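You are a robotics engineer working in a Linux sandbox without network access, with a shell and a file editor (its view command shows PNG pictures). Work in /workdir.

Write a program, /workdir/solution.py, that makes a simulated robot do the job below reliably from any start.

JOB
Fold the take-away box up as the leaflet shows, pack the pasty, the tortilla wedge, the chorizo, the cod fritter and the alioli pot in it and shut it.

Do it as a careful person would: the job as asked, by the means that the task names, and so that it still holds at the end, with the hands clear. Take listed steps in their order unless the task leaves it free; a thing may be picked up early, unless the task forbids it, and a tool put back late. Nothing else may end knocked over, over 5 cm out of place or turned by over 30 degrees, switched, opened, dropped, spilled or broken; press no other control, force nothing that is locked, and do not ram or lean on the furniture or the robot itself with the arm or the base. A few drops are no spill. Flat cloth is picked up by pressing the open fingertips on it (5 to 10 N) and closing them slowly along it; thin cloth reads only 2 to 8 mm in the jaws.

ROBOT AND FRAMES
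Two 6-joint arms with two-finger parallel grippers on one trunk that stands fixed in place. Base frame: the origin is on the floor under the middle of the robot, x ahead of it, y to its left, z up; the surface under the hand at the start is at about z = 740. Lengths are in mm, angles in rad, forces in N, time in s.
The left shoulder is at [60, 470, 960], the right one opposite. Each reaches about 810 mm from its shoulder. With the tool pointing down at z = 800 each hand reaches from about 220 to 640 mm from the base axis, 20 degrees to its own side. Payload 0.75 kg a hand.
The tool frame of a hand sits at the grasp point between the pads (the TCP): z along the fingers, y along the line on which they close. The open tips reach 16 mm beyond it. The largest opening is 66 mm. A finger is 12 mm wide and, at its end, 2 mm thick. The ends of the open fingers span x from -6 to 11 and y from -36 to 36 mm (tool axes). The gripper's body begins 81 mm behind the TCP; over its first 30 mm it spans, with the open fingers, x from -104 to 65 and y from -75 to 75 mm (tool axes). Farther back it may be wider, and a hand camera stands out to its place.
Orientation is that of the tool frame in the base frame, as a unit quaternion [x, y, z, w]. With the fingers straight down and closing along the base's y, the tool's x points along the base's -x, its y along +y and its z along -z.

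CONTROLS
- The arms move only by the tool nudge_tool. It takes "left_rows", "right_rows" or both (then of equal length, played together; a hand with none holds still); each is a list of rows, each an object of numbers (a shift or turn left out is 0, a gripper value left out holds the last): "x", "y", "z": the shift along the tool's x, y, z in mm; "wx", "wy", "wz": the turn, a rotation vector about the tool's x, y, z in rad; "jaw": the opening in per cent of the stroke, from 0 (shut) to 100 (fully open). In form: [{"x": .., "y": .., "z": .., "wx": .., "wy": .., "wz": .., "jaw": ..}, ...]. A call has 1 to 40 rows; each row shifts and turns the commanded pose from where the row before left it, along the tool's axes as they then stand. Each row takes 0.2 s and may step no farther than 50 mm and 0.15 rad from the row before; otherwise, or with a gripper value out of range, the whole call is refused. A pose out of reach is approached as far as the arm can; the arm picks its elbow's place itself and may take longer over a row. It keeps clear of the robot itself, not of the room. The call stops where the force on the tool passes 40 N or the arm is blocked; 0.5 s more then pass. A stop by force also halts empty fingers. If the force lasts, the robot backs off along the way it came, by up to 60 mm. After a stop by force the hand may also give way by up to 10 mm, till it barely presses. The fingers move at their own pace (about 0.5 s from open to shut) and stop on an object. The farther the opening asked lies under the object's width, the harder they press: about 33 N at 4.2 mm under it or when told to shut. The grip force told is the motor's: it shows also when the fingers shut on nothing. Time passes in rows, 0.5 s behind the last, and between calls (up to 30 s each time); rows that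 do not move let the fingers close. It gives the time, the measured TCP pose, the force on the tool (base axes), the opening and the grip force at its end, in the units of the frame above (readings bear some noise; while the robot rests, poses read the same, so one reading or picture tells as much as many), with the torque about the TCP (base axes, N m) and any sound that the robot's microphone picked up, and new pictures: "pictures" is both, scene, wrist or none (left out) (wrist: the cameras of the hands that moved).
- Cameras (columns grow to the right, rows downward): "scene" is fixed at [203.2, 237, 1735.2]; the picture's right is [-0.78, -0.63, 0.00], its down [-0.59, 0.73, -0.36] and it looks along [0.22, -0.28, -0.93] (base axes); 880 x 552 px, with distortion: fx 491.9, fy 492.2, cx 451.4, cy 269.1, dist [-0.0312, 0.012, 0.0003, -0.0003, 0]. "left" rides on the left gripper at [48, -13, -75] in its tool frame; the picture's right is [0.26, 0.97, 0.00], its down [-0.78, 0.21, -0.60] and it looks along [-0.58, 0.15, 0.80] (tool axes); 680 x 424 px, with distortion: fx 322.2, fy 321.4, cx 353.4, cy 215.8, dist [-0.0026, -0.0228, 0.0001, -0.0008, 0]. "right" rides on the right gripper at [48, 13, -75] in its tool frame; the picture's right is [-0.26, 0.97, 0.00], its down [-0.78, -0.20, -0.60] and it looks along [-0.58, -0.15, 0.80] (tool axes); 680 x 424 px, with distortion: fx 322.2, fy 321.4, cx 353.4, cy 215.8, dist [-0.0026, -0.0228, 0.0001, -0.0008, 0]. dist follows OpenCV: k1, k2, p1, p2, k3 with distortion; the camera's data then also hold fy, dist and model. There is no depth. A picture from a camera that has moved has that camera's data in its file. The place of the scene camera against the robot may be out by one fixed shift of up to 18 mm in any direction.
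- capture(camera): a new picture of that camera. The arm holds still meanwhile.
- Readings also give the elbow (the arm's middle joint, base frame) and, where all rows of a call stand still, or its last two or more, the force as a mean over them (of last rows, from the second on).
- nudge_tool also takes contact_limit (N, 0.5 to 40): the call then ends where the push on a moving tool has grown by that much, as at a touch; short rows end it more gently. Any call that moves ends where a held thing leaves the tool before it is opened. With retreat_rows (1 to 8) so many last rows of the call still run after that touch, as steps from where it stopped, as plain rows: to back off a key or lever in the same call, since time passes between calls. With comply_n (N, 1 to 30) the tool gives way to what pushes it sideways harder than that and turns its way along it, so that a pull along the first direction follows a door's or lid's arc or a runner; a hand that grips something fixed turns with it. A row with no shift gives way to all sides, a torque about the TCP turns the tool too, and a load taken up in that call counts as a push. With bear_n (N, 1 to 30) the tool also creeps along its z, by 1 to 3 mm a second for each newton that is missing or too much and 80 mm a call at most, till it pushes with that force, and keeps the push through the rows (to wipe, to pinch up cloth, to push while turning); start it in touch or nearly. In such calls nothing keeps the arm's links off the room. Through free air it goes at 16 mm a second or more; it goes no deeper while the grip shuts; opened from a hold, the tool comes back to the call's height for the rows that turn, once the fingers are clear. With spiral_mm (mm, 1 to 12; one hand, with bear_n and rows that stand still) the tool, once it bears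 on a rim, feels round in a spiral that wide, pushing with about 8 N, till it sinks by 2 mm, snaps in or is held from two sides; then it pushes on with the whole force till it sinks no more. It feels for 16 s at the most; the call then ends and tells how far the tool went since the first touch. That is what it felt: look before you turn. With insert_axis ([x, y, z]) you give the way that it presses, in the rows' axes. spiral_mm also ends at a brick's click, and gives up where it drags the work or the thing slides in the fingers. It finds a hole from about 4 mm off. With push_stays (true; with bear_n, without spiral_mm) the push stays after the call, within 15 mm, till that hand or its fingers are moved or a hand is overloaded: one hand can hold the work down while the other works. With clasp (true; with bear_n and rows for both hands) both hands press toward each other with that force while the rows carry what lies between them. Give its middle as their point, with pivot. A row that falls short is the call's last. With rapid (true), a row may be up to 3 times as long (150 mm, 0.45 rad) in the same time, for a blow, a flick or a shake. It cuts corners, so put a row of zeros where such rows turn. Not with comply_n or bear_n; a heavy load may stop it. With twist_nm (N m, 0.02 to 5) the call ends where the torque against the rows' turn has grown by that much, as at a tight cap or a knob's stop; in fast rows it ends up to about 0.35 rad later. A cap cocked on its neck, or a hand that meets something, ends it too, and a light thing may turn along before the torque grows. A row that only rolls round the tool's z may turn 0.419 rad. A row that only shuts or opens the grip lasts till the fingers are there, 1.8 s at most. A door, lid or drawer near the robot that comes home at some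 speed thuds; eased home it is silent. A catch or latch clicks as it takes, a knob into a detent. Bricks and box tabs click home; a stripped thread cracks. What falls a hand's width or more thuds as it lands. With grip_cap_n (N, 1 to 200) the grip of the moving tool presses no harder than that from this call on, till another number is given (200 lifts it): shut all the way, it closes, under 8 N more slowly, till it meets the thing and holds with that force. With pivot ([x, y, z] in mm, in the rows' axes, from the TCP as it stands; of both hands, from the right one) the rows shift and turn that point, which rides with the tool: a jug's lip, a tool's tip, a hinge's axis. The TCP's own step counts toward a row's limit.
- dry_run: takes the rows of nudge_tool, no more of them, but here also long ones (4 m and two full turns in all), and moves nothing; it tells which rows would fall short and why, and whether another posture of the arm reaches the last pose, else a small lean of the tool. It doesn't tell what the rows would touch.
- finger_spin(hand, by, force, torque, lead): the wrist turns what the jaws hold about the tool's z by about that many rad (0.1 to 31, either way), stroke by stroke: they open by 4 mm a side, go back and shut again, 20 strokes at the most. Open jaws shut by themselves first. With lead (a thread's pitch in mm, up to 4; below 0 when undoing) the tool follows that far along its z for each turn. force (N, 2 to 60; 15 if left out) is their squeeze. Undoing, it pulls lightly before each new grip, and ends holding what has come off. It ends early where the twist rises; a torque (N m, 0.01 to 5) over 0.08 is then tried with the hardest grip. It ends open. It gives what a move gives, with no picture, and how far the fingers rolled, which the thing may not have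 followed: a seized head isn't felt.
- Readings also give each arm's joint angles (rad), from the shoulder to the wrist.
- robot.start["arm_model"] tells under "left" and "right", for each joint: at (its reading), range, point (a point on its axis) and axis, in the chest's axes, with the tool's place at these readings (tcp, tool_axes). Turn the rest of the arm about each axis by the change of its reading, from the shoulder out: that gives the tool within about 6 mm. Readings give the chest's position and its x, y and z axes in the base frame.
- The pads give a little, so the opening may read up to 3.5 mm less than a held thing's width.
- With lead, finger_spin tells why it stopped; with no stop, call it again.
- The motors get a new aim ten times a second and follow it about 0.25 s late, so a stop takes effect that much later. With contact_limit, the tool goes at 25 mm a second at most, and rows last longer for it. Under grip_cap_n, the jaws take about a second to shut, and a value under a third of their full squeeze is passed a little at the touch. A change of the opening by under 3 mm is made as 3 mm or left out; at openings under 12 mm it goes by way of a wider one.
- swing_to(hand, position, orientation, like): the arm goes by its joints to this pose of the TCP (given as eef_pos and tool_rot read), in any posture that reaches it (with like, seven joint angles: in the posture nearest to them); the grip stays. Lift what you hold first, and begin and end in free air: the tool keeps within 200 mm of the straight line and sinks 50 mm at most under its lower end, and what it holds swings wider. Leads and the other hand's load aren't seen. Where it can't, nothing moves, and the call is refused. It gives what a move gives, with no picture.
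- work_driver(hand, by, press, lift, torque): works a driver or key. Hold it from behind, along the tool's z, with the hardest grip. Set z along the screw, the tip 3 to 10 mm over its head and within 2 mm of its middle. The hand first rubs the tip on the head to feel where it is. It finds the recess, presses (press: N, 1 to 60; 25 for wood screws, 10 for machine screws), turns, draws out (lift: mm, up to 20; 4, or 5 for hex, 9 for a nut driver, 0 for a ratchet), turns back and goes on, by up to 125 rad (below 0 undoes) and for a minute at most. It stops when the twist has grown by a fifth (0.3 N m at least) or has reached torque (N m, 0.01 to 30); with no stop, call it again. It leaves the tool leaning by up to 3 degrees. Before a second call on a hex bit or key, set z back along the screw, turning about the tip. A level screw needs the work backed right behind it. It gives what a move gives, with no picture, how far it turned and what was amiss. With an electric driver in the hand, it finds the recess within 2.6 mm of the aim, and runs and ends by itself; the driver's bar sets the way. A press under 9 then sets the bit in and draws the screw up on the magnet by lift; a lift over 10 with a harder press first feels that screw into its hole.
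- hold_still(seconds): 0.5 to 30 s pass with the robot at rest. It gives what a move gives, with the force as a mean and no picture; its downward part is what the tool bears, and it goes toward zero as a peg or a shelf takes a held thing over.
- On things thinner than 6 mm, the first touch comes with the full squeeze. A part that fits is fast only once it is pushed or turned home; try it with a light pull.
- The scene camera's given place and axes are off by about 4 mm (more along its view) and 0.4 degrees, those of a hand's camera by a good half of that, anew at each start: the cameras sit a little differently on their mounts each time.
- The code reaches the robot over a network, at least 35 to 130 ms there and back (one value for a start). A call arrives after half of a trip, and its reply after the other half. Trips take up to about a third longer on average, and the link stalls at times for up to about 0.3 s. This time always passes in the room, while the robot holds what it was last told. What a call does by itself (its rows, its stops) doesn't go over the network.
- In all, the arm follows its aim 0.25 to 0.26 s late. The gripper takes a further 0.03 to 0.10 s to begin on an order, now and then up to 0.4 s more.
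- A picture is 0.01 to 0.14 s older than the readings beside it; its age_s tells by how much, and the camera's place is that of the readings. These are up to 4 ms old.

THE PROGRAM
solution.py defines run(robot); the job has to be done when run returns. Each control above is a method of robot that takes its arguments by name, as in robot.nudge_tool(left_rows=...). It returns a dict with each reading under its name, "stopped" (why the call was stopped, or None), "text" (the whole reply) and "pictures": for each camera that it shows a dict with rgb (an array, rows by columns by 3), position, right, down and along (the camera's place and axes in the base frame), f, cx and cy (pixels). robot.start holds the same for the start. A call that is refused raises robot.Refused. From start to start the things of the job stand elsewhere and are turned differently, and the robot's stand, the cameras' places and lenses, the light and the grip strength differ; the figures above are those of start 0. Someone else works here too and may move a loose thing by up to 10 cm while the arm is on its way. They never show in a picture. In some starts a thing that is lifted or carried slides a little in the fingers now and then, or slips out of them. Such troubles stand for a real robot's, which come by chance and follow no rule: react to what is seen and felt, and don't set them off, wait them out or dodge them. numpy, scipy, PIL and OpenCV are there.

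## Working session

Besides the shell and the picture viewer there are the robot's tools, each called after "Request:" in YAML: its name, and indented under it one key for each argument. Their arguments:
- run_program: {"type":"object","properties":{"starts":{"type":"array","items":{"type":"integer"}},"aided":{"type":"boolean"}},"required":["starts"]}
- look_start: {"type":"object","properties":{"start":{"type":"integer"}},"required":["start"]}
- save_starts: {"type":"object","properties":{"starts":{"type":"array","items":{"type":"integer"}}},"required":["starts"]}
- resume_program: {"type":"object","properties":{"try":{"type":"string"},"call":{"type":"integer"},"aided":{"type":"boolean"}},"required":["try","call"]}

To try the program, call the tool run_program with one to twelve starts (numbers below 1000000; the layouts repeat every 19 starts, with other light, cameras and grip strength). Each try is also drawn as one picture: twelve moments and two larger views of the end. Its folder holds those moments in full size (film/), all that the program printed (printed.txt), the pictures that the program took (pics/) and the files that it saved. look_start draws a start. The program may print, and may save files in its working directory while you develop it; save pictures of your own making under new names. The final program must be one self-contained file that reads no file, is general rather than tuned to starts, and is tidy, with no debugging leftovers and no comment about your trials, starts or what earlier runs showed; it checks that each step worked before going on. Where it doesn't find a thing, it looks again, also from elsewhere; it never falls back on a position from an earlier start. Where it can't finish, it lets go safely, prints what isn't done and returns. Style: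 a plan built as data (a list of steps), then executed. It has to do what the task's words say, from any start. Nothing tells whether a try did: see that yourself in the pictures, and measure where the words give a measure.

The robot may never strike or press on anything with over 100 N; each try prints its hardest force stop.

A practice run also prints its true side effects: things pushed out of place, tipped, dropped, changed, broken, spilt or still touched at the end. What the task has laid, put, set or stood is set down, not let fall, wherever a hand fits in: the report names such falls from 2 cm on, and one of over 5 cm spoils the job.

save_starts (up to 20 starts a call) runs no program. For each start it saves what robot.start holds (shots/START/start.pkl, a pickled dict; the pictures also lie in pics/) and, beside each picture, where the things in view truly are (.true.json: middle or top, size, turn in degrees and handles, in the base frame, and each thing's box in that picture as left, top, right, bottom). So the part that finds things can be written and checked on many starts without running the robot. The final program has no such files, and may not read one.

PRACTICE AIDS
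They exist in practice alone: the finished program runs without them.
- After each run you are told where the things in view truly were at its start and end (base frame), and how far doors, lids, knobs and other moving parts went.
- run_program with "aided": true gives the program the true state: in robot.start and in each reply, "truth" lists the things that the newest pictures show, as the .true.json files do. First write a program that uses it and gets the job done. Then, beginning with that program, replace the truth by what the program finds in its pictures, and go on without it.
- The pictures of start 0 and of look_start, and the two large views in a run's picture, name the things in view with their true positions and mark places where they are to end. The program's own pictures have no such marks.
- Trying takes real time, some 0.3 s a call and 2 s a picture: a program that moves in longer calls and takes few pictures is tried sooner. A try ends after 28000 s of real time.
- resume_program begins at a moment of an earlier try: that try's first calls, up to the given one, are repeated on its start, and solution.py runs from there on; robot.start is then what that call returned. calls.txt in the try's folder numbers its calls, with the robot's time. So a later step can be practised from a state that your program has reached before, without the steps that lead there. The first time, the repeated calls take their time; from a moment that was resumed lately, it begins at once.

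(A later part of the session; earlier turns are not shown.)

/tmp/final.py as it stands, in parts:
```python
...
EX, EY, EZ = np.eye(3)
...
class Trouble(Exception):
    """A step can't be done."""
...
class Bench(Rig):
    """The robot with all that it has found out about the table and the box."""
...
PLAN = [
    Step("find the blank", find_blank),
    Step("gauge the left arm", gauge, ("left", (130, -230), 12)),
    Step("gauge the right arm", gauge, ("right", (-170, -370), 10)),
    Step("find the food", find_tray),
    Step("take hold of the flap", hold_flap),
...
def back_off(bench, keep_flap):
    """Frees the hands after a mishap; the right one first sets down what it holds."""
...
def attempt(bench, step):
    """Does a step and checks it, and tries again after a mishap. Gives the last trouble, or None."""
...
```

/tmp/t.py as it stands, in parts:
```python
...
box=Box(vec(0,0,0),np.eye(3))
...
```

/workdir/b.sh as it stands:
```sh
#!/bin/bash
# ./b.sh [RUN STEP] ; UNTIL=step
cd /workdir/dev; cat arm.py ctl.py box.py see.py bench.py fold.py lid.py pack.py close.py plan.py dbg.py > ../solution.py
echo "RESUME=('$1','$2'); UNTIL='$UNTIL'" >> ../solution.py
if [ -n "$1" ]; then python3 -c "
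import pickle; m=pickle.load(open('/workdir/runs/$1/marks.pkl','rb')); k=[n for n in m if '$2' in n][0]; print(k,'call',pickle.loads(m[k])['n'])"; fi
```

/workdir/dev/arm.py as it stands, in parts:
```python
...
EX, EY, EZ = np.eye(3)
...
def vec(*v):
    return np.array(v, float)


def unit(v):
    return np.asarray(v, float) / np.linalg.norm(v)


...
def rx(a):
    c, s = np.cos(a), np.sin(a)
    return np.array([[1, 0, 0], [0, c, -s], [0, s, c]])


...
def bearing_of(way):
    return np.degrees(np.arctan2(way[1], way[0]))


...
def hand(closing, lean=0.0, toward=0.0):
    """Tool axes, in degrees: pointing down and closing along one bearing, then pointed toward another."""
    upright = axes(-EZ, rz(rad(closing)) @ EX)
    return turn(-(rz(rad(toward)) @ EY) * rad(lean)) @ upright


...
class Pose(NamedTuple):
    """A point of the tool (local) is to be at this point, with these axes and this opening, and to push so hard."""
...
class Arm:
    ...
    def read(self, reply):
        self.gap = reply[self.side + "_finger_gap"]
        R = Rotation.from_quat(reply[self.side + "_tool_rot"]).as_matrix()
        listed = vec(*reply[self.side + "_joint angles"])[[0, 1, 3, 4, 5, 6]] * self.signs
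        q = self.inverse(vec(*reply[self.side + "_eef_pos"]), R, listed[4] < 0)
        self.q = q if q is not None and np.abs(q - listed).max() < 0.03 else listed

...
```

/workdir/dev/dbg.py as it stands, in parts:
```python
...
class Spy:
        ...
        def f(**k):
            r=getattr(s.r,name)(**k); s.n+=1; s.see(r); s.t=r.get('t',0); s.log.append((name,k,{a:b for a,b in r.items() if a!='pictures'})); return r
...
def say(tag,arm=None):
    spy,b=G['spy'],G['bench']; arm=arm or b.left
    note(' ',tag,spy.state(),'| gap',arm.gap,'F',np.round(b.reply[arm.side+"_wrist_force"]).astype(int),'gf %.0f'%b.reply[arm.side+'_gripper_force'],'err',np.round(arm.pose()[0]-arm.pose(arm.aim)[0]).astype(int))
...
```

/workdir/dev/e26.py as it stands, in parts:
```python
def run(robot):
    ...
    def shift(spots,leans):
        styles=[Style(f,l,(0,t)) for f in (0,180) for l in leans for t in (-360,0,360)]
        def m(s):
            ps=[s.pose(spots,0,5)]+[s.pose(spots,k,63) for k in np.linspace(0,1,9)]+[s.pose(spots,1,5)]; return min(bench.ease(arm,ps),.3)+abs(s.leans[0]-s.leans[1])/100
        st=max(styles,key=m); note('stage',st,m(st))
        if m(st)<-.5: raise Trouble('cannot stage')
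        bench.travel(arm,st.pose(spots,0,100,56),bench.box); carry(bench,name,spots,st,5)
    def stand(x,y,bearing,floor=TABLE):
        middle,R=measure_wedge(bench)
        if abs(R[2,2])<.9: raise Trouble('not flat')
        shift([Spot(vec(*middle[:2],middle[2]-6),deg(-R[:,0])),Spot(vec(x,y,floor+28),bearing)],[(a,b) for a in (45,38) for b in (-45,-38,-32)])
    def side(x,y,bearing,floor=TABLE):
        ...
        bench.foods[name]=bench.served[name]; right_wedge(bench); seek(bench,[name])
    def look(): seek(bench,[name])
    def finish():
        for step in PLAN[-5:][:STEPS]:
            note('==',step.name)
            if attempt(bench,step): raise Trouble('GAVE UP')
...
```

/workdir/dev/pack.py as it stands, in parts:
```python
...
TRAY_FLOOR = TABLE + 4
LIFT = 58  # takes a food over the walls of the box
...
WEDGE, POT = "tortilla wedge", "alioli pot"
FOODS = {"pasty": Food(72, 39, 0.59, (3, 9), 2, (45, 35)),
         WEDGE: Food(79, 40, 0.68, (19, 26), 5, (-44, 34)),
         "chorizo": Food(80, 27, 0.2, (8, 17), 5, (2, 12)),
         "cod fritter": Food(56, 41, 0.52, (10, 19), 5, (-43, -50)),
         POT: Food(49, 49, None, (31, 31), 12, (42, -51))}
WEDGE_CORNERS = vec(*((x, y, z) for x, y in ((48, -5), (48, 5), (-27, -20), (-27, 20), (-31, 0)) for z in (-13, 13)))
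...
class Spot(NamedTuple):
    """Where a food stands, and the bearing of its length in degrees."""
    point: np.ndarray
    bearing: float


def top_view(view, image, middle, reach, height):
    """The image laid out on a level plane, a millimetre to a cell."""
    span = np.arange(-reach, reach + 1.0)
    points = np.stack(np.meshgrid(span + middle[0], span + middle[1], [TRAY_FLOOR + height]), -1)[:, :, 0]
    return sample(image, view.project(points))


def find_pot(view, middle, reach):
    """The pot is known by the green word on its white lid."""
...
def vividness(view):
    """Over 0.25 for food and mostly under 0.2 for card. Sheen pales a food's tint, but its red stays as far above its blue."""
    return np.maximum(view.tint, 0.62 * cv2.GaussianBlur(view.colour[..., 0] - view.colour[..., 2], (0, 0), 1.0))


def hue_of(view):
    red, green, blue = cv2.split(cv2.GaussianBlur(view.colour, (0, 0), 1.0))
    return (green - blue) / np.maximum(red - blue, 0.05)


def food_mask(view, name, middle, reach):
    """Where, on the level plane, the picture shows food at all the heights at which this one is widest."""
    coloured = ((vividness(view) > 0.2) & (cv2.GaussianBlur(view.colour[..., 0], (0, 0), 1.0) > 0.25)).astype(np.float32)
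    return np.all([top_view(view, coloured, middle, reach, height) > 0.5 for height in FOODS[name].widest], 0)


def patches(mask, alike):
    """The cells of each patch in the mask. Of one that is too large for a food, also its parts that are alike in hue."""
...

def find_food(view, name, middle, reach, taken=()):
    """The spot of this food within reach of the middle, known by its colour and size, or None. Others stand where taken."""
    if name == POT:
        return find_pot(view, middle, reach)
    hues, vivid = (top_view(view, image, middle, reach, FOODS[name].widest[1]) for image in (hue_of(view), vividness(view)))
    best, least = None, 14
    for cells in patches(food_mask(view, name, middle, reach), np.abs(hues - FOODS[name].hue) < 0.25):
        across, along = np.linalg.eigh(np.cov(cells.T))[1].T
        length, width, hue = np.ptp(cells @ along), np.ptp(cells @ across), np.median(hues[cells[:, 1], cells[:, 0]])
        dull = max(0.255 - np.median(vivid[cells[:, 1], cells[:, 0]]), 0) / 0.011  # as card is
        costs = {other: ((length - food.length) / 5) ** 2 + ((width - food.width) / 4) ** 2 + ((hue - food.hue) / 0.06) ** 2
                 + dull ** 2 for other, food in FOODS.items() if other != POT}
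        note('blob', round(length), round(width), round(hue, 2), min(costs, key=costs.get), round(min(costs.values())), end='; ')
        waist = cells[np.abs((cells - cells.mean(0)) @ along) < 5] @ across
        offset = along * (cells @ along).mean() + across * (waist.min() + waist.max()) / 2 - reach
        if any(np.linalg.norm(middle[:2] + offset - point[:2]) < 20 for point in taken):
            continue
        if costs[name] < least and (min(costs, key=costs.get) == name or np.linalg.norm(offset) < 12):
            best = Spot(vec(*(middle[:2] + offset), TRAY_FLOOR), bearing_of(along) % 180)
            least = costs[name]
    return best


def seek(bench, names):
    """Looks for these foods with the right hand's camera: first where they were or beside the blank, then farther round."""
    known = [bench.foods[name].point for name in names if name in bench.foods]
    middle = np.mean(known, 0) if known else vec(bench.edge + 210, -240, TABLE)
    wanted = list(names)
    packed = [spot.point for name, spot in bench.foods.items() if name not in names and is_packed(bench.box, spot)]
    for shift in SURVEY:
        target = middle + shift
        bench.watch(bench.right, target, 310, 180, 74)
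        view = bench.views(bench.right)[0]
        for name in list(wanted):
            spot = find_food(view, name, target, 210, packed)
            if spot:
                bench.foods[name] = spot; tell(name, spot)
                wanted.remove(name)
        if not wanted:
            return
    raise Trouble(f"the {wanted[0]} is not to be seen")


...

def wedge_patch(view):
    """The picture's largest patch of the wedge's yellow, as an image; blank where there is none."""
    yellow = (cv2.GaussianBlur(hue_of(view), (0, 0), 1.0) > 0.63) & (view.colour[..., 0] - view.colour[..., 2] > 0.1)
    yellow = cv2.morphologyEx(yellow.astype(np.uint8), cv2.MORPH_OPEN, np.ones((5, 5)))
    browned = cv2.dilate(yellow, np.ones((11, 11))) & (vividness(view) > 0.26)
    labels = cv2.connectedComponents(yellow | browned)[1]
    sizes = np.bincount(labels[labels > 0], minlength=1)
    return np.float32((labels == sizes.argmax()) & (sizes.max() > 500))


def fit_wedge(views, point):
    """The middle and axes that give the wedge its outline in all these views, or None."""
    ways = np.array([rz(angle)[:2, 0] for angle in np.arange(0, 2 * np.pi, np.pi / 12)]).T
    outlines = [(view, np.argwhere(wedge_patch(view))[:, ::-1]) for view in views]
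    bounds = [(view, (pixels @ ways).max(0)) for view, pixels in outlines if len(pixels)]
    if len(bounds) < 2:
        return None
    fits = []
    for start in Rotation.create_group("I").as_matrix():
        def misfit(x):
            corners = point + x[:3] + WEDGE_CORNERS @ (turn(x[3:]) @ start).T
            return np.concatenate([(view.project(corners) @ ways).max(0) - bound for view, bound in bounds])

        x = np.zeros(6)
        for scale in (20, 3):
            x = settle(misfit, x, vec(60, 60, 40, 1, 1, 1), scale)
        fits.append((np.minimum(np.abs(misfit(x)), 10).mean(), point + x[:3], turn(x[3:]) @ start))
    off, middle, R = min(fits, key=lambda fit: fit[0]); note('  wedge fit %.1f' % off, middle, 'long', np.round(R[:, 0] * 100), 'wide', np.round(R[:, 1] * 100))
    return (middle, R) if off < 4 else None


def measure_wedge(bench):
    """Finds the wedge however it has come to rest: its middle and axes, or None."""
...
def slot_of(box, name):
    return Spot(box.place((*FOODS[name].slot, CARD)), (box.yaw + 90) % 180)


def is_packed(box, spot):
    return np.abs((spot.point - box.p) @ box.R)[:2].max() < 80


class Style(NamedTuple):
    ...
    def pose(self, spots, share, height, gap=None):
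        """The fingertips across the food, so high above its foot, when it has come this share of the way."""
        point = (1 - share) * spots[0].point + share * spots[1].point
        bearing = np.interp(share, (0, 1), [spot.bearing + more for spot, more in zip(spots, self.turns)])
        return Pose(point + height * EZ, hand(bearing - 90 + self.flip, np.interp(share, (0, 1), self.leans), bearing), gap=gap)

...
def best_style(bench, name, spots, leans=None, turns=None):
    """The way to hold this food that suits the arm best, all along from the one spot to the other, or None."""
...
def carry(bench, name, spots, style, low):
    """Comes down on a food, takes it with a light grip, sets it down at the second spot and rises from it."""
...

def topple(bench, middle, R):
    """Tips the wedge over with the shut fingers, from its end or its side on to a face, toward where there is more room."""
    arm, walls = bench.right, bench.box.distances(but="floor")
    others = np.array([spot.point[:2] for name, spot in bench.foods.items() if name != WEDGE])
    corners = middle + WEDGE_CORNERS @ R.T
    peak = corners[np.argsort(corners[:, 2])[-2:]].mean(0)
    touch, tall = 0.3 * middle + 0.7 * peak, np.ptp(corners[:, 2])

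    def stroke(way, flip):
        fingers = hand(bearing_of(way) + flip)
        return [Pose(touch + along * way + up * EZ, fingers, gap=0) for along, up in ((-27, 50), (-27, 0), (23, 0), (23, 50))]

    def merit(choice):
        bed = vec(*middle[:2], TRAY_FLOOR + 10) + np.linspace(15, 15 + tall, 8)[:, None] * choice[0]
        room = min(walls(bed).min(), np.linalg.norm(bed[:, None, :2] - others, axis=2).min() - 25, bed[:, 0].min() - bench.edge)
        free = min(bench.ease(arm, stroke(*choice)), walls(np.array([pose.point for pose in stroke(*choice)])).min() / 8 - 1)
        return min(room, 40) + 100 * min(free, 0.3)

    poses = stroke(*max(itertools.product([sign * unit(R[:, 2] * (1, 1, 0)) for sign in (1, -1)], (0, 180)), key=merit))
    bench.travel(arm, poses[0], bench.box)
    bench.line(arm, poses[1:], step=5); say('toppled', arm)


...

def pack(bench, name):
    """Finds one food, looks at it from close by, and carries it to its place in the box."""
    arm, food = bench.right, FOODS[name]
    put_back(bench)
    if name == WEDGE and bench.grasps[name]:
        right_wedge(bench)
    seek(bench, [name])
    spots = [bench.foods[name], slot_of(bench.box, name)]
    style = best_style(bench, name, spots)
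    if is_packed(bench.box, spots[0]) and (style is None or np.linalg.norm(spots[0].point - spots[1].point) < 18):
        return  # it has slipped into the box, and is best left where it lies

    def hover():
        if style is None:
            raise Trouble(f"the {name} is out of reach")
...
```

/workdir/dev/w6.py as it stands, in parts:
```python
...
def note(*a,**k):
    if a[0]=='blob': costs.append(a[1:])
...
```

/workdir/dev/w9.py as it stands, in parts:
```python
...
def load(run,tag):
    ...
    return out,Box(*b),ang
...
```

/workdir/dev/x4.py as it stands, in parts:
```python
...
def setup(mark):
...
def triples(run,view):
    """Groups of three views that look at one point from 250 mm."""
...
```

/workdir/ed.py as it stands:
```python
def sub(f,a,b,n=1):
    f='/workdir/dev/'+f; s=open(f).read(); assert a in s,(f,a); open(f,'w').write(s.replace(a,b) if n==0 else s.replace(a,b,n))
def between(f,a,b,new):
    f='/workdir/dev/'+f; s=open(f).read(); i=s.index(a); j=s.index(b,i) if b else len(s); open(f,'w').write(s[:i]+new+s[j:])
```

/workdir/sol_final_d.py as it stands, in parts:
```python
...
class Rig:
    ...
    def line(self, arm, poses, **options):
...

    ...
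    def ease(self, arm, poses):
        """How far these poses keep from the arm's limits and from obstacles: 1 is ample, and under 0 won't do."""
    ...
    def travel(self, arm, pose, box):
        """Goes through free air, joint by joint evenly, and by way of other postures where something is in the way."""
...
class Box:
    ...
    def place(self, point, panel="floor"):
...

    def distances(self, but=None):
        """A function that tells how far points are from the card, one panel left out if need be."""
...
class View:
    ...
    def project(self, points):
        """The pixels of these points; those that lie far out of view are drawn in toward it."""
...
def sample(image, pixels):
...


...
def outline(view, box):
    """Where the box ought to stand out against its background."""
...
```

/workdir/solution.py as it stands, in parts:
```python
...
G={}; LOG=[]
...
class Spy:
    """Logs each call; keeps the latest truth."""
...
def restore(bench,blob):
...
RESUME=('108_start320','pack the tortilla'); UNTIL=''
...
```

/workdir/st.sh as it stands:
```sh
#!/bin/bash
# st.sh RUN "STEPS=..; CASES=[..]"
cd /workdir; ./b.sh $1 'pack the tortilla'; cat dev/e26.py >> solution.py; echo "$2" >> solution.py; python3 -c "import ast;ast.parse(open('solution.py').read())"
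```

View /tmp/x4.png

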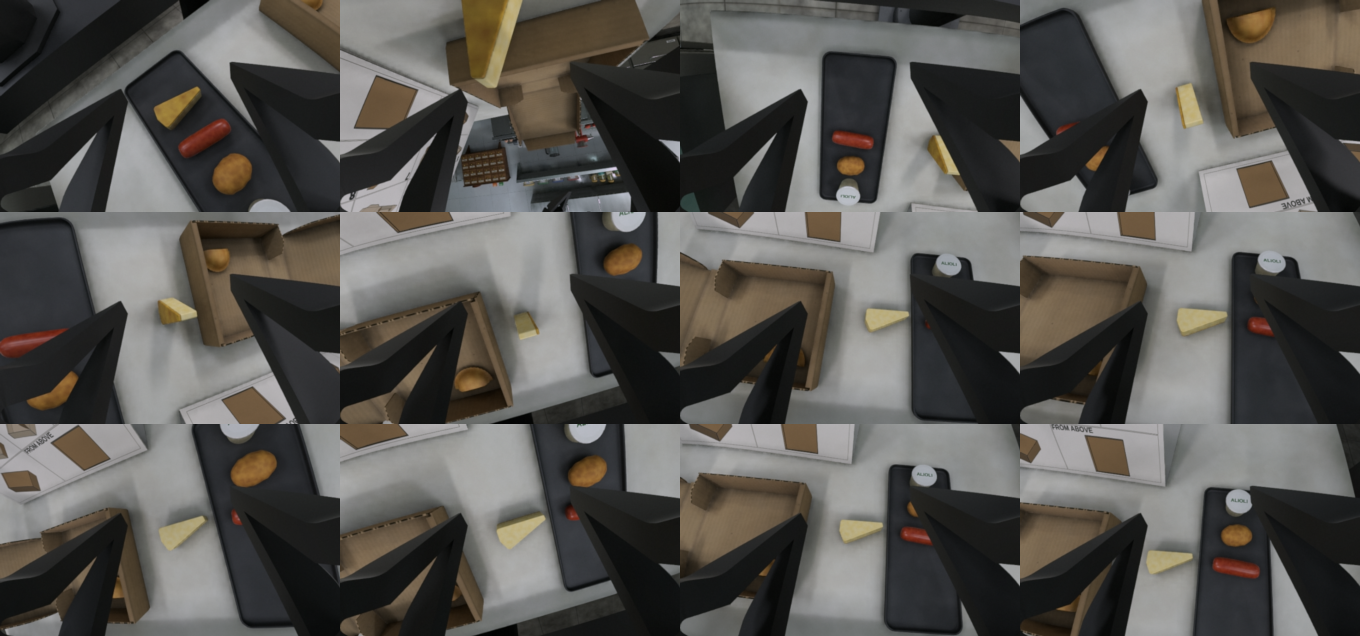

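```bash
cd /workdir; python3 - <<'EOF'
from ed import *
s=open('dev/pack.py').read()
i=s.index('def wedge_patch'); j=s.index('def fit_wedge'); patch=s[i:j]; open('dev/pack.py','w').write(s[:i]+s[j:])
between('pack.py','def find_food(','def seek(',patch+'''def size_up(cells, corner):
    """The length, width and spot of a patch in a top view that has its first cell at this corner."""
    across, along = np.linalg.eigh(np.cov(cells.T))[1].T
    waist = cells[np.abs((cells - cells.mean(0)) @ along) < 5] @ across
    point = corner + along * (cells @ along).mean() + across * (waist.min() + waist.max()) / 2
    return np.ptp(cells @ along), np.ptp(cells @ across), Spot(vec(*point, TRAY_FLOOR), bearing_of(along) % 180)


def find_overturned_wedge(view, middle, reach):
    """The wedge is pale below, and is then known by its whole outline."""
    cells = np.argwhere(np.all([top_view(view, wedge_patch(view), middle, reach, height) > 0.5 for height in (2, 22)], 0))
    if len(cells) < 1200:
        return None
    length, width, spot = size_up(cells[:, ::-1], middle[:2] - reach); note('pale', round(length), round(width), end='; ')
    return spot if abs(length - FOODS[WEDGE].length) < 10 and abs(width - FOODS[WEDGE].width) < 7 else None


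def find_food(view, name, middle, reach, taken=()):
    """The spot of this food within reach of the middle, known by its colour and size, or None. Others stand where taken."""
    if name == POT:
        return find_pot(view, middle, reach)
    hues, vivid = (top_view(view, image, middle, reach, FOODS[name].widest[1]) for image in (hue_of(view), vividness(view)))
    best, least = None, 14
    for cells in patches(food_mask(view, name, middle, reach), np.abs(hues - FOODS[name].hue) < 0.25):
        length, width, spot = size_up(cells, middle[:2] - reach)
        hue = np.median(hues[cells[:, 1], cells[:, 0]])
        dull = max(0.255 - np.median(vivid[cells[:, 1], cells[:, 0]]), 0) / 0.011  # as card is
        costs = {other: ((length - food.length) / 5) ** 2 + ((width - food.width) / 4) ** 2 + ((hue - food.hue) / 0.06) ** 2
                 + dull ** 2 for other, food in FOODS.items() if other != POT}
        note('blob', round(length), round(width), round(hue, 2), min(costs, key=costs.get), round(min(costs.values())), end='; ')
        if any(np.linalg.norm((spot.point - point)[:2]) < 20 for point in taken):
            continue
        if costs[name] < least and (min(costs, key=costs.get) == name or np.linalg.norm((spot.point - middle)[:2]) < 12):
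            best, least = spot, costs[name]
    return find_overturned_wedge(view, middle, reach) if name == WEDGE and best is None else best


''')
sub('pack.py','''    """The middle and axes that give the wedge its outline in all these views, or None."""''','''    """The middle and axes (to the tip, across, out of the golden face) that give the wedge its outline in the views, or None."""''')
sub('pack.py','''    return (middle, R) if off < 4 else None
''','''
    def paleness(R):
        face = middle + vec((-15, 0, 13), (0, 0, 13), (15, 0, 13)) @ R.T
        return sum((sample(hue_of(view), view.project(face)).mean() - 0.74) * max((view.place[0] - face[1]) @ R[:, 2] - 20, 0)
                   for view in views)

    note('  paleness', np.round([paleness(R), paleness(R @ rx(np.pi))], 1))
    return (middle, min((R, R @ rx(np.pi)), key=paleness)) if off < 4 else None
''')
between('pack.py','def topple(bench','def pack(bench, name):','''def room_to_fall(bench, middle, way, length):
    """How far the wedge keeps from the box, the other foods and the table's edge when it is tipped over this way."""
    bed = vec(*middle[:2], TRAY_FLOOR + 10) + np.linspace(15, 15 + length, 8)[:, None] * way
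    others = [np.linalg.norm((bed - spot.point)[:, :2], axis=1).min() - 25 for name, spot in bench.foods.items() if name != WEDGE]
    return min(*others, bench.box.distances(but="floor")(bed).min(), bed[:, 0].min() - bench.edge)


def take_to_tray(bench, spot, rise, leans, turns):
    """Carries the wedge back to where it was served, to end so much higher. Tells whether the arm could."""
    spots = [spot, bench.served[WEDGE]._replace(point=bench.served[WEDGE].point + rise * EZ)]
    style = best_style(bench, WEDGE, spots, leans, [(0, more) for more in turns])
    if style:
        bench.travel(bench.right, style.pose(spots, 0, 80, 52), bench.box)
        carry(bench, WEDGE, spots, style, FOODS[WEDGE].hold)
    return style is not None


def topple(bench, middle, R):
    """Tips the wedge from its end or its side on to its pale face, or first takes it to where there is room for that."""
    arm, corners = bench.right, middle + WEDGE_CORNERS @ R.T
    peak, tall = corners[np.argsort(corners[:, 2])[-2:]].mean(0), np.ptp(corners[:, 2])
    way = -unit(R[:, 2] * (1, 1, 0))
    if min(room_to_fall(bench, middle, way, tall), room_to_fall(bench, middle, -way, 15)) < 15:
        spot = Spot(vec(*middle[:2], peak[2] - 35), bearing_of(way) - 90)
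        if take_to_tray(bench, spot, tall - 35, ((0, 0), (12, 12), (-12, -12)), (-360, -270, -90, 0, 90)):
            return
        way = max((way, -way), key=lambda way: room_to_fall(bench, middle, way, tall))
    strokes = [[Pose(0.3 * middle + 0.7 * peak + along * way + up * EZ, hand(bearing_of(way) + flip), gap=0)
                for along, up in ((-27, 50), (-27, 0), (23, 0), (23, 50))] for flip in (0, 180)]
    stroke = max(strokes, key=partial(bench.ease, arm))
    bench.travel(arm, stroke[0], bench.box)
    bench.line(arm, stroke[1:], step=5); say('toppled', arm)


def right_wedge(bench):
    """Sees to it that the wedge lies on a face, as it may not after it has slipped from the hand."""
    for _ in range(4):
        found = measure_wedge(bench)
        if found is None:
            return
        middle, R = found
        bench.foods[WEDGE] = Spot(vec(*middle[:2], TRAY_FLOOR), bearing_of(R[:, 0]) % 180)
        if abs(R[2, 2]) > 0.9:
            return
        if abs(R[2, 2]) < 0.5:
            topple(bench, middle, R)
            continue
        ahead = np.cross(R[:, 1], EZ)  # it leans: the hand swings its lower end up on the way
        spot = Spot(middle - 9 * EZ, bearing_of(-np.sign(ahead @ R[:, 0] * R[2, 0]) * ahead))
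        if not take_to_tray(bench, spot, 4, ((-20, 20), (-10, 30), (0, 33)), (-360, -180, 0, 180)):
            return


''')
sub('e26.py',"for a in (45,38) for b in (-45,-38,-32)]","for a in (45,38,30) for b in (-45,-38,-32)]")
sub('e26.py',"    def look(): seek(bench,[name])","""    def look(): seek(bench,[name])
    def home(bearing):
        seek(bench,[name]); s=bench.foods[name]; middle,R=measure_wedge(bench)
        shift([s._replace(bearing=deg(-R[:,0])),bench.served[name]._replace(bearing=bearing)],[(0,0),(10,10),(-10,-10)])""")
EOF
./st.sh 108_start320 "STEPS=1; CASES=[('stand',400,-130,-90),('recover',),('home',-90),('stand',360,-180,-90),('side',400,-165,-90),('recover',),('home',-90),('stand',425,20,-90,743),('recover',),('home',-90),('stand',390,-130,90),('recover',),('finish',)]"; python3 - <<'EOF'
exec(open('/workdir/dev/x4.py').read().split("if __name__=='__main__':\n    view=setup")[0])
view=setup('108_start320'); note=print
for n in ('407','409','412','414','416','418'): print(n,find_food(view('123_start320',n+'_right'),WEDGE,vec(410,-185,744),90))
for g,p in triples('123_start320',view)[:4]: f=fit_wedge([v for n,v in g],p); print('   golden',np.round(f[1][:,2],1))
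EOF
```

```text
pack the tortilla wedge call 321
blob 48 28 0.79 cod fritter 44; pale 81 41; 407 Spot(point=array([ 411. , -183.5,  744. ]), bearing=np.float64(103.93502722979144))
pale 80 42; 409 Spot(point=array([ 410.5, -184. ,  744. ]), bearing=np.float64(103.47307435632828))
pale 79 40; 412 Spot(point=array([ 410.4, -184.1,  744. ]), bearing=np.float64(103.37885130377155))
pale 80 41; 414 Spot(point=array([ 411. , -184.2,  744. ]), bearing=np.float64(103.28246353558077))
pale 80 42; 416 Spot(point=array([ 410.5, -184.1,  744. ]), bearing=np.float64(103.24507143491579))
pale 80 41; 418 Spot(point=array([ 410.9, -184.1,  744. ]), bearing=np.float64(103.57068880081367))
  wedge fit 1.8 [ 345.8 -311.9  753.8] long [-2. 99. 13.] wide [100.   2.   2.]
  paleness [  0.  -29.4]
   golden [-0.  -0.1  1. ]
  wedge fit 1.9 [ 409.4 -135.4  768.7] long [22. -2. 97.] wide [-97.   3.  22.]
  paleness [-2.9  0. ]
   golden [-0. -1. -0.]
  wedge fit 1.4 [ 410.6 -182.4  752.3] long [ 24. -97.  -4.] wide [-97. -24.   1.]
  paleness [ 0.  29.1]
   golden [-0.  0. -1.]
  wedge fit 1.4 [ 410.6 -182.2  752.3] long [ 23. -97.  -4.] wide [-97. -23.   0.]
  paleness [ 0.  28.5]
   golden [-0.  0. -1.]
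```

Request:
resume_program:
  try: "108_start320"
  call: 321
  aided: true

```text
start 320: the program ran to its end; ended at 1852 s after 426 calls; force stops 0; side effects: none; picture: runs/124_start320/film.png
truly, at the start (base frame, mm): take-away box middle [420.0, 213.0, 741.0], turned 169.0 degrees; pasty middle [278.0, -305.0, 754.0], turned -86.0 degrees; take-away box inside top [419.0, 212.0, 743.0], turned 169.0 degrees; tortilla wedge middle [340.0, -305.0, 757.0], turned -90.0 degrees; chorizo middle [402.0, -305.0, 756.0], turned -96.0 degrees; cod fritter middle [460.0, -305.0, 758.0], turned -82.0 degrees; alioli pot middle [522.0, -305.0, 759.0], turned -90.0 degrees; take-away box right back ear middle [278.0, 113.0, 741.0], turned to 0.0 degrees (shut 90.0, open 0.0); take-away box right lid wing middle [265.0, -11.0, 741.0], turned to 0.0 degrees (shut 90.0, open 0.0); take-away box back wall middle [396.0, 90.0, 741.0], turned to -0.0 degrees (shut 90.0, open 0.0); take-away box lid middle [374.0, -29.0, 741.0], turned to 0.0 degrees (shut 90.0, open 0.0); black order tray middle [400.0, -305.0, 746.0], turned -90.0 degrees; take-away box lid flap middle [353.0, -143.0, 741.0], turned to 0.0 degrees (shut 90.0, open 0.0); take-away box right side middle [301.0, 236.0, 741.0], turned to 0.0 degrees (shut 90.0, open 0.0); take-away box left lid wing middle [483.0, -52.0, 741.0], turned to 0.0 degrees (shut 90.0, open 0.0); take-away box left back ear middle [515.0, 68.0, 741.0], turned to 0.0 degrees (shut 90.0, open 0.0)
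truly, at the end (base frame, mm): take-away box middle [382.0, 20.0, 741.0], turned -2.0 degrees; pasty middle [333.0, -17.0, 753.0], turned -91.0 degrees; take-away box inside top [382.0, 22.0, 743.0], turned -2.0 degrees; tortilla wedge middle [507.0, -108.0, 753.0], turned -14.0 degrees; chorizo middle [407.0, -305.0, 756.0], turned -96.0 degrees; cod fritter middle [465.0, -305.0, 758.0], turned -82.0 degrees; alioli pot middle [527.0, -305.0, 759.0], turned -90.0 degrees; take-away box right front ear middle [447.0, -80.0, 766.0], turned to 89.6 degrees (shut 90.0, open 0.0); take-away box wall top middle [379.0, -78.0, 790.0], turned to 80.6 degrees (shut 90.0, open 0.0); take-away box lid flap middle [390.0, 311.0, 894.0], turned to 69.9 degrees (shut 90.0, open 0.0); take-away box front wall middle [379.0, -81.0, 766.0], turned to 89.5 degrees (shut 90.0, open 0.0); take-away box inner wall middle [379.0, -74.0, 767.0], turned to 98.4 degrees (shut 90.0, open 0.0); take-away box right side middle [479.0, 18.0, 766.0], turned to 88.7 degrees (shut 90.0, open 0.0); box leaflet middle [673.0, 43.0, 873.0], turned -94.0 degrees; black order tray middle [406.0, -305.0, 746.0], turned -90.0 degrees; take-away box left lid wing middle [298.0, 236.0, 831.0], turned to 96.0 degrees (shut 90.0, open 0.0)
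truly, parts that move: take-away box right back ear turns from 90 (shut) to 0 (open) degrees: 0 at the start, 0 to 87.7 on the way, 87.7 at the end; take-away box right lid wing turns from 90 (shut) to 0 (open) degrees: 0 at the start, 0 to 90.4 on the way, 90.4 at the end; take-away box back wall turns from 90 (shut) to 0 (open) degrees: -0 at the start, -0 to 14.7 on the way, 14.7 at the end; take-away box lid turns from 90 (shut) to 0 (open) degrees: 0 at the start, 0 to 24.4 on the way, 24.4 at the end; take-away box lid flap turns from 90 (shut) to 0 (open) degrees: 0 at the start, 0 to 69.9 on the way, 69.9 at the end; take-away box right side turns from 90 (shut) to 0 (open) degrees: 0 at the start, 0 to 88.7 on the way, 88.7 at the end; take-away box left lid wing turns from 90 (shut) to 0 (open) degrees: 0 at the start, 0 to 96 on the way, 96 at the end; take-away box left back ear turns from 90 (shut) to 0 (open) degrees: 0 at the start, 0 to 82.4 on the way, 82.4 at the end
stand [400, -130, -90] -> [411, -139, 778] tilt 90 top 821
recover [] -> [357, -257, 763] tilt 9 top 783
home [-90] -> [340, -300, 757] tilt 0 top 770
stand [360, -180, -90] -> [370, -187, 778] tilt 90 top 821
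side [400, -165, -90] -> [400, -158, 753] tilt 90 top 781
recover [] -> [507, -108, 753] tilt 90 top 781
home [-90] TROUBLE the tortilla wedge is not to be seen [507, -108, 753] tilt 90 top 781
stand [425, 20, -90, 743] TROUBLE not flat [507, -108, 753] tilt 90 top 781
recover [] TROUBLE the right hand can't reach [534. -96. 794.] [507, -108, 753] tilt 90 top 781
home [-90] TROUBLE the tortilla wedge is not to be seen [507, -108, 753] tilt 90 top 781
stand [390, -130, 90] TROUBLE not flat [507, -108, 753] tilt 90 top 781
recover [] TROUBLE the right hand can't reach [534. -95. 794.] [507, -108, 753] tilt 90 top 781
Trying to pack the tortilla wedge: the right hand can't reach [534. -95. 794.].
Trying to pack the tortilla wedge: the right hand can't reach [534. -95. 794.].
Trying to pack the tortilla wedge: the right hand can't reach [533. -95. 794.].
Trying to pack the tortilla wedge: the right hand can't reach [534. -95. 794.].
Trying to pack the tortilla wedge: the right hand can't reach [534. -95. 793.].
Trying to pack the tortilla wedge: the right hand can't reach [534. -95. 793.].
finish [] TROUBLE GAVE UP [507, -108, 753] tilt 90 top 781
```

```bash
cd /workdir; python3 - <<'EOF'
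from ed import *
between('pack.py','def room_to_fall','def pack(bench, name):','''def move_wedge(bench, spots, leans=((0, 0), (12, 12), (-12, -12)), turns=(-360, -180, 0, 180)):
    """Carries the wedge from an odd place. Tells whether the arm could."""
    style = best_style(bench, WEDGE, spots, leans, [(0, more) for more in turns])
    if style:
        bench.travel(bench.right, style.pose(spots, 0, 80, 52), bench.box)
        carry(bench, WEDGE, spots, style, FOODS[WEDGE].hold)
    return style is not None


def topple(bench, middle, R):
    """Tips the standing wedge over on to its pale face, or first takes it to the tray, where there is room for that."""
    arm, corners = bench.right, middle + WEDGE_CORNERS @ R.T
    neck = (2 * corners[np.argsort(corners[:, 2])[-2:]].mean(0) + middle) / 3

    def room(way, length=95):
        bed = vec(*middle[:2], TRAY_FLOOR + 10) + np.linspace(15, length, 8)[:, None] * way
        apart = [np.linalg.norm(bed - spot.point, axis=1).min() - 25 for name, spot in bench.foods.items() if name != WEDGE]
        return min(*apart, bench.box.distances(but="floor")(bed).min(), bed[:, 0].min() - bench.edge)

    way = -unit(R[:, 2] * (1, 1, 0))
    if room(way) < 15:
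        held = Spot(neck - 18 * EZ, bearing_of(way) - 90)
        goal = bench.served[WEDGE].raised(held.point[2] - corners[:, 2].min())
        if move_wedge(bench, [held, goal], turns=(-360, -270, -90, 0, 90)):
            return
        way = max(way, -way, key=room)
    strokes = [[Pose(neck + along * way + up * EZ, hand(bearing_of(way) + flip, lean, bearing_of(neck - arm.shoulder)), gap=0)
                for along, up in ((-27, 50), (-27, 0), (23, 0), (23, 50))] for lean in (0, 20) for flip in (0, 180)]
    stroke = max(strokes, key=lambda poses: min(bench.ease(arm, poses), 0.5))
    bench.travel(arm, stroke[0], bench.box)
    bench.line(arm, stroke[1:], step=5); say('toppled', arm)


def right_wedge(bench):
    """Lays the wedge on a face again after a slip. On a cut side it is packed as it lies: tells whether that is done."""
    slot = slot_of(bench.box, WEDGE)
    for _ in range(4):
        found = measure_wedge(bench)
        if found is None:
            break
        middle, R = found
        spot = bench.foods[WEDGE] = Spot(vec(*middle[:2], TRAY_FLOOR), bearing_of(R[:, 0]) % 180)
        if abs(R[2, 2]) > 0.9:
            break
        if abs(R[2, 1]) > 0.7:
            if np.linalg.norm(spot.point - slot.point) < 18 or not move_wedge(bench, [spot, slot]):
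                return is_packed(bench.box, spot)
        elif abs(R[2, 2]) < 0.5:
            topple(bench, middle, R)
        else:  # it leans on something, and the hand swings its lower end up on the way
            ahead = np.cross(R[:, 1], EZ)
            held = Spot(middle - 9 * EZ, bearing_of(-np.sign(ahead @ R[:, 0] * R[2, 0]) * ahead))
            move_wedge(bench, [held, bench.served[WEDGE].raised(4)], ((-20, 20), (-10, 30), (0, 33)))
    return False


''')
sub('pack.py','''    if name == WEDGE and bench.grasps[name]:
        right_wedge(bench)
''','''    if name == WEDGE and bench.grasps[name] and right_wedge(bench):
        return
''')
sub('pack.py','''    bearing: float

''','''    bearing: float

    def raised(self, height):
        return self._replace(point=self.point + height * EZ)

''')
sub('pack.py','def room(way, length=95):','def room(way):')
sub('pack.py','np.linspace(15, length, 8)','np.linspace(15, 95, 8)')
EOF
./st.sh 108_start320 "STEPS=5; CASES=[('stand',425,20,-90,743),('recover',),('home',-90),('stand',390,-130,90),('recover',),('home',-90),('stand',360,-180,-90),('side',400,-165,-90),('again',),('finish',)]"
```

```text
pack the tortilla wedge call 321
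```

Request:
resume_program:
  try: "108_start320"
  call: 321
  aided: true

```text
start 320: the program ran to its end; ended at 1704 s after 326 calls; force stops 0; side effects: none; picture: runs/125_start320/film.png
truly, at the start (base frame, mm): take-away box middle [420.0, 213.0, 741.0], turned 169.0 degrees; pasty middle [278.0, -305.0, 754.0], turned -86.0 degrees; take-away box inside top [419.0, 212.0, 743.0], turned 169.0 degrees; tortilla wedge middle [340.0, -305.0, 757.0], turned -90.0 degrees; chorizo middle [402.0, -305.0, 756.0], turned -96.0 degrees; cod fritter middle [460.0, -305.0, 758.0], turned -82.0 degrees; alioli pot middle [522.0, -305.0, 759.0], turned -90.0 degrees; take-away box right back ear middle [278.0, 113.0, 741.0], turned to 0.0 degrees (shut 90.0, open 0.0); take-away box right lid wing middle [265.0, -11.0, 741.0], turned to 0.0 degrees (shut 90.0, open 0.0); take-away box back wall middle [396.0, 90.0, 741.0], turned to -0.0 degrees (shut 90.0, open 0.0); take-away box lid middle [374.0, -29.0, 741.0], turned to 0.0 degrees (shut 90.0, open 0.0); black order tray middle [400.0, -305.0, 746.0], turned -90.0 degrees; take-away box lid flap middle [353.0, -143.0, 741.0], turned to 0.0 degrees (shut 90.0, open 0.0); take-away box right side middle [301.0, 236.0, 741.0], turned to 0.0 degrees (shut 90.0, open 0.0); take-away box left lid wing middle [483.0, -52.0, 741.0], turned to 0.0 degrees (shut 90.0, open 0.0); take-away box left back ear middle [515.0, 68.0, 741.0], turned to 0.0 degrees (shut 90.0, open 0.0)
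truly, at the end (base frame, mm): take-away box inside top [383.0, 22.0, 743.0], turned -2.0 degrees; take-away box left side middle [286.0, 24.0, 766.0], turned to 89.5 degrees (shut 90.0, open 0.0); take-away box left lid wing middle [293.0, 27.0, 767.0], turned to 95.3 degrees (shut 90.0, open 0.0); take-away box lid middle [383.0, 27.0, 786.0], turned to 93.2 degrees (shut 90.0, open 0.0); black order tray middle [406.0, -305.0, 746.0], turned -90.0 degrees; take-away box back wall middle [386.0, 123.0, 766.0], turned to 88.7 degrees (shut 90.0, open 0.0); take-away box wall top middle [380.0, -78.0, 790.0], turned to 80.6 degrees (shut 90.0, open 0.0); take-away box inner wall middle [380.0, -74.0, 767.0], turned to 98.4 degrees (shut 90.0, open 0.0); take-away box front wall middle [379.0, -81.0, 766.0], turned to 89.5 degrees (shut 90.0, open 0.0); take-away box right lid wing middle [475.0, 21.0, 767.0], turned to 90.3 degrees (shut 90.0, open 0.0); take-away box right side middle [479.0, 18.0, 766.0], turned to 89.5 degrees (shut 90.0, open 0.0)
truly, parts that move: take-away box right back ear turns from 90 (shut) to 0 (open) degrees: 0 at the start, 0 to 91.2 on the way, 91.2 at the end; take-away box right lid wing turns from 90 (shut) to 0 (open) degrees: 0 at the start, 0 to 90.4 on the way, 90.3 at the end; take-away box back wall turns from 90 (shut) to 0 (open) degrees: -0 at the start, -0 to 90.5 on the way, 88.7 at the end; take-away box lid turns from 90 (shut) to 0 (open) degrees: 0 at the start, 0 to 93.3 on the way, 93.2 at the end; take-away box lid flap turns from 90 (shut) to 0 (open) degrees: 0 at the start, 0 to 106.1 on the way, 86.8 at the end; take-away box right side turns from 90 (shut) to 0 (open) degrees: 0 at the start, 0 to 89.5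 on the way, 89.5 at the end; take-away box left lid wing turns from 90 (shut) to 0 (open) degrees: 0 at the start, 0 to 96 on the way, 95.3 at the end; take-away box left back ear turns from 90 (shut) to 0 (open) degrees: 0 at the start, 0 to 91.2 on the way, 91.2 at the end
stand [425, 20, -90, 743] -> [437, 13, 781] tilt 90 top 824
recover [] -> [326, -353, 763] tilt 9 top 783
home [-90] -> [340, -296, 757] tilt 0 top 770
stand [390, -130, 90] -> [379, -125, 778] tilt 90 top 821
recover [] -> [379, -177, 753] tilt 0 top 766
home [-90] -> [340, -296, 757] tilt 0 top 770
stand [360, -180, -90] -> [371, -183, 778] tilt 90 top 821
side [400, -165, -90] -> [403, -163, 753] tilt 90 top 781
again [] -> [403, -163, 753] tilt 90 top 781
finish [] -> [424, -23, 756] tilt 90 top 784
```

```bash
cd /workdir; cat > dev/e27.py <<'EOF'
import io, contextlib
def run(robot):
    spy=G['spy']=Spy(robot); r=robot.start
    spy.start=pickle.load(open('/workdir/shots/0/start.pkl','rb')); bench=G['bench']=Bench(spy)
    restore(bench,pickle.load(open(f'/workdir/runs/{RESUME[0]}/marks.pkl','rb'))['pack the tortilla wedge']); bench.reply=r; bench.served=dict(bench.foods)
    bench.served['pasty']=Spot(bench.served[WEDGE].point-62*EX,90); arm=bench.right
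    def truth(name):
        spy.capture(camera='scene'); spy.capture(camera='right'); t=spy.things[name]; return f"{[int(x) for x in t['centre']]} t{t['tilt']} y{t['yaw']:.0f}"
    def home(name):
        if not is_packed(bench.box,bench.foods[name]): return
        spots=[bench.foods[name],bench.served[name]]; st=best_style(bench,name,spots,turns=[(a-90,b) for a in (0,20,-20,45,-45,90) for b in (-90,-105)] if name==POT else [(0,0),(180,0),(-180,0),(180,180)])
        if st is None: raise Trouble('cannot take home')
        bench.travel(arm,st.pose(spots,0,70,min(FOODS[name].width+13,66)),bench.box); carry(bench,name,spots,st,FOODS[name].hold)
    def drop(name,y):
        seek(bench,[name]); spots=[bench.foods[name],slot_of(bench.box,name)]; st=best_style(bench,name,spots); f=FOODS[name]; share=(y-spots[0].point[1])/(spots[1].point[1]-spots[0].point[1]); high=f.hold+LIFT
        bench.travel(arm,st.pose(spots,0,70,min(f.width+13,66)),bench.box); bench.line(arm,[st.pose(spots,0,f.hold)]*2,step=8); bench.line(arm,[st.pose(spots,0,f.hold,0)]*10,grip_cap_n=4)
        bench.line(arm,[st.pose(spots,0,high)],step=10,loose=True)
        bench.line(arm,[st.pose(spots,share-.08,high)]+[st.pose(spots,share+.03,high,min(f.width+10,66))]*4,step=15,loose=True); bench.grasps[name]=1; back_off(bench,False)
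    try:
        for name,ys in CASES:
            step=next(s for s in PLAN if s.given==(name,))
            for y in ys:
                note('==',name,y); home(name); drop(name,y); before=truth(name); k=len(LOG)
                with contextlib.redirect_stdout(io.StringIO()): trouble=attempt(bench,step)
                print(name[:7],y,before,'=>',truth(name),'GAVE UP' if trouble else '',*sorted({l[8:60].strip()+';' for l in LOG[k:] if l.startswith('TROUBLE')}))
                if trouble: break
            if trouble: back_off(bench,False)
    except Exception: print(traceback.format_exc()[-300:])
    finally: open('log.txt','w').write(''.join(LOG)); pickle.dump(spy.log,open('log.pkl','wb'))
EOF
cat > dr.sh <<'EOF'
#!/bin/bash
cd /workdir; ./b.sh $1 'pack the tortilla'; cat dev/e27.py >> solution.py; echo "$2" >> solution.py; python3 -c "import ast;ast.parse(open('solution.py').read())"
EOF
chmod +x dr.sh; ./dr.sh 108_start320 "CASES=[('pasty',(-150,-110,-85,-65)),(WEDGE,(-105,-85,-65)),('chorizo',(-170,-110,-85,-65)),('cod fritter',(-170,-95,-70,-20)),(POT,(-170,-20,-95,-70))]"
```

```text
pack the tortilla wedge call 321
```

Request:
resume_program:
  try: "108_start320"
  call: 321
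  aided: true

```text
start 320: the program ran to its end; ended at 1062 s after 72 calls; force stops 1, the hardest at 43 N; side effects: tapas tray is still touched; picture: runs/126_start320/film.png
truly, at the start (base frame, mm): take-away box middle [420.0, 213.0, 741.0], turned 169.0 degrees; pasty middle [278.0, -305.0, 754.0], turned -86.0 degrees; take-away box inside top [419.0, 212.0, 743.0], turned 169.0 degrees; tortilla wedge middle [340.0, -305.0, 757.0], turned -90.0 degrees; chorizo middle [402.0, -305.0, 756.0], turned -96.0 degrees; cod fritter middle [460.0, -305.0, 758.0], turned -82.0 degrees; alioli pot middle [522.0, -305.0, 759.0], turned -90.0 degrees; take-away box right back ear middle [278.0, 113.0, 741.0], turned to 0.0 degrees (shut 90.0, open 0.0); take-away box right lid wing middle [265.0, -11.0, 741.0], turned to 0.0 degrees (shut 90.0, open 0.0); take-away box back wall middle [396.0, 90.0, 741.0], turned to -0.0 degrees (shut 90.0, open 0.0); take-away box lid middle [374.0, -29.0, 741.0], turned to 0.0 degrees (shut 90.0, open 0.0); black order tray middle [400.0, -305.0, 746.0], turned -90.0 degrees; take-away box lid flap middle [353.0, -143.0, 741.0], turned to 0.0 degrees (shut 90.0, open 0.0); take-away box right side middle [301.0, 236.0, 741.0], turned to 0.0 degrees (shut 90.0, open 0.0); take-away box left lid wing middle [483.0, -52.0, 741.0], turned to 0.0 degrees (shut 90.0, open 0.0); take-away box left back ear middle [515.0, 68.0, 741.0], turned to 0.0 degrees (shut 90.0, open 0.0)
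truly, at the end (base frame, mm): take-away box middle [384.0, 22.0, 741.0], turned -1.0 degrees; pasty middle [279.0, -304.0, 754.0], turned -91.0 degrees; take-away box inside top [384.0, 23.0, 743.0], turned -1.0 degrees; tortilla wedge middle [348.0, -304.0, 757.0], turned -90.0 degrees; chorizo middle [410.0, -304.0, 756.0], turned -96.0 degrees; cod fritter middle [467.0, -304.0, 758.0], turned -82.0 degrees; alioli pot middle [529.0, -304.0, 759.0], turned -90.0 degrees; black order tray middle [409.0, -304.0, 746.0], turned -90.0 degrees; take-away box lid flap middle [392.0, 313.0, 894.0], turned to 69.9 degrees (shut 90.0, open 0.0); take-away box left lid wing middle [300.0, 237.0, 832.0], turned to 95.9 degrees (shut 90.0, open 0.0); take-away box lid middle [390.0, 245.0, 815.0], turned to 24.4 degrees (shut 90.0, open 0.0); take-away box front wall middle [382.0, -80.0, 766.0], turned to 89.5 degrees (shut 90.0, open 0.0); take-away box right lid wing middle [481.0, 233.0, 832.0], turned to 90.4 degrees (shut 90.0, open 0.0); take-away box wall top middle [382.0, -77.0, 790.0], turned to 80.6 degrees (shut 90.0, open 0.0); take-away box inner wall middle [382.0, -73.0, 767.0], turned to 98.4 degrees (shut 90.0, open 0.0); take-away box right front ear middle [450.0, -78.0, 766.0], turned to 89.6 degrees (shut 90.0, open 0.0)
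truly, parts that move: take-away box right back ear turns from 90 (shut) to 0 (open) degrees: 0 at the start, 0 to 87.7 on the way, 87.7 at the end; take-away box right lid wing turns from 90 (shut) to 0 (open) degrees: 0 at the start, 0 to 90.4 on the way, 90.4 at the end; take-away box back wall turns from 90 (shut) to 0 (open) degrees: -0 at the start, -0 to 14.9 on the way, 14.9 at the end; take-away box lid turns from 90 (shut) to 0 (open) degrees: 0 at the start, 0 to 24.4 on the way, 24.4 at the end; take-away box lid flap turns from 90 (shut) to 0 (open) degrees: 0 at the start, 0 to 69.9 on the way, 69.9 at the end; take-away box right side turns from 90 (shut) to 0 (open) degrees: 0 at the start, 0 to 88.7 on the way, 88.7 at the end; take-away box left lid wing turns from 90 (shut) to 0 (open) degrees: 0 at the start, 0 to 95.9 on the way, 95.9 at the end; take-away box left back ear turns from 90 (shut) to 0 (open) degrees: 0 at the start, 0 to 82.4 on the way, 82.4 at the end
pasty -150 [306, -178, 750] t0 y-91 => [337, -10, 753] t0 y-91 
play(paths, **options)
    ~~~~~~~~~^^^^^^^^^^^^^^^^^^
  File "solution.py", line 331, in play
    raise Trouble(stop)
<run_path>.Trouble: stopped in row 1 (right hand): the force on the tool passed its limit at 43 N (the readings are from after the stop); the commanded pose is now the measured one
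```

```bash
cd /workdir && sed 's/blob [^;]*; //g; s/box \[.*| gap/gap/' runs/126_start320/log.txt | grep -v "^  look\|approach" | cut -c1-130 | tail -22; python3 - <<'EOF'
import pickle,numpy as np
L=pickle.load(open('/workdir/runs/126_start320/log.pkl','rb'))
for n,k,r in L[-7:]: print(n,len(k.get('right_rows',[])),r['right_eef_pos'],r['right_wrist_force'],r['right_finger_gap'],(r['stopped'] or '')[:40])
EOF
ls runs/126_start320/pics | tail -6
```

```text
  food pasty [ 301.7 -179. ] 90 d [-4.3 -1. ] 1 z 750
Style(flip=180, leans=(0, 0), turns=(0, 0)) 0.905561980264807
  food pasty [ 305.7 -181. ] 89 d [-0.3 -3. ] 0 z 750
  close pasty [-0.5 -0.2  0. ]
  down #365 gap 52.0 F [-4 -5  3] gf 0 err [1 1 0]
  shut #366 gap 37.7 F [-3 -3  3] gf 4 err [1 1 0]
  lifted #367 gap 37.7 F [ 1 -1 -6] gf 5 err [ 0  0 -1]
  over #368 gap 37.7 F [ -7 -11   0] gf 4 err [0 0 0]
  set #371 gap 37.7 F [-3 -3  6] gf 5 err [-1  0  1]
  free #372 gap 65.8 F [ 8 11 -4] gf 0 err [ 1 -2  0]
  food pasty [336.5 -11.5] 91 d [-0.5 -1.5] 2 z 753
== pasty -110
Style(flip=0, leans=(0, 0), turns=(0, 0)) 0.8082704143348749
  down #378 gap 51.7 F [1 1 4] gf 0 err [-1  0 -1]
  shut #379 gap 38.1 F [-1 -1  5] gf 5 err [-1  0 -2]
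  lifted #380 gap 38.1 F [ 1  4 -6] gf 4 err [ 0  2 -1]
  over #381 gap 38.1 F [ 6  4 -4] gf 4 err [ 1  0 -1]
  set #384 gap 38.1 F [-2 -1  3] gf 4 err [ 1 -2  0]
  free #385 gap 66.0 F [-4 -4  1] gf 0 err [ 1 -1 -1]
  food pasty [ 278.2 -304.2] 89 d [0.2 0.8] 0 z 754
Style(flip=0, leans=(0, 0), turns=(0, 0)) 0.8822230744782041
   STOP #390 stopped in row 1 (right hand): the force on the tool passed its limit at 43 N (the readings are from after the
nudge_tool 1 [215.5, -300.7, 957.5] [1.4, 1.2, -5.3] 66.0 
nudge_tool 30 [276.4, -307.2, 828.9] [0.8, 1.6, 4.5] 52.0 
nudge_tool 10 [278.3, -308.3, 767.5] [-4.2, -4.3, 36.6] 52.9 
nudge_tool 10 [277.3, -307.5, 768.0] [-1.0, -0.2, 6.4] 49.0 stopped in row 1 (right hand): the force
swing_to 0 [277.3, -307.4, 768.1] [-0.5, -0.9, 6.5] 49.0 
swing_to 0 [277.3, -307.4, 768.2] [1.7, 0.9, 1.0] 48.8 
nudge_tool 0 [277.2, -307.3, 768.2] [1.4, 0.9, 0.2] 48.8 
434_left.json
434_left.png
434_scene.json
434_scene.png
439_right.json
439_right.png
```

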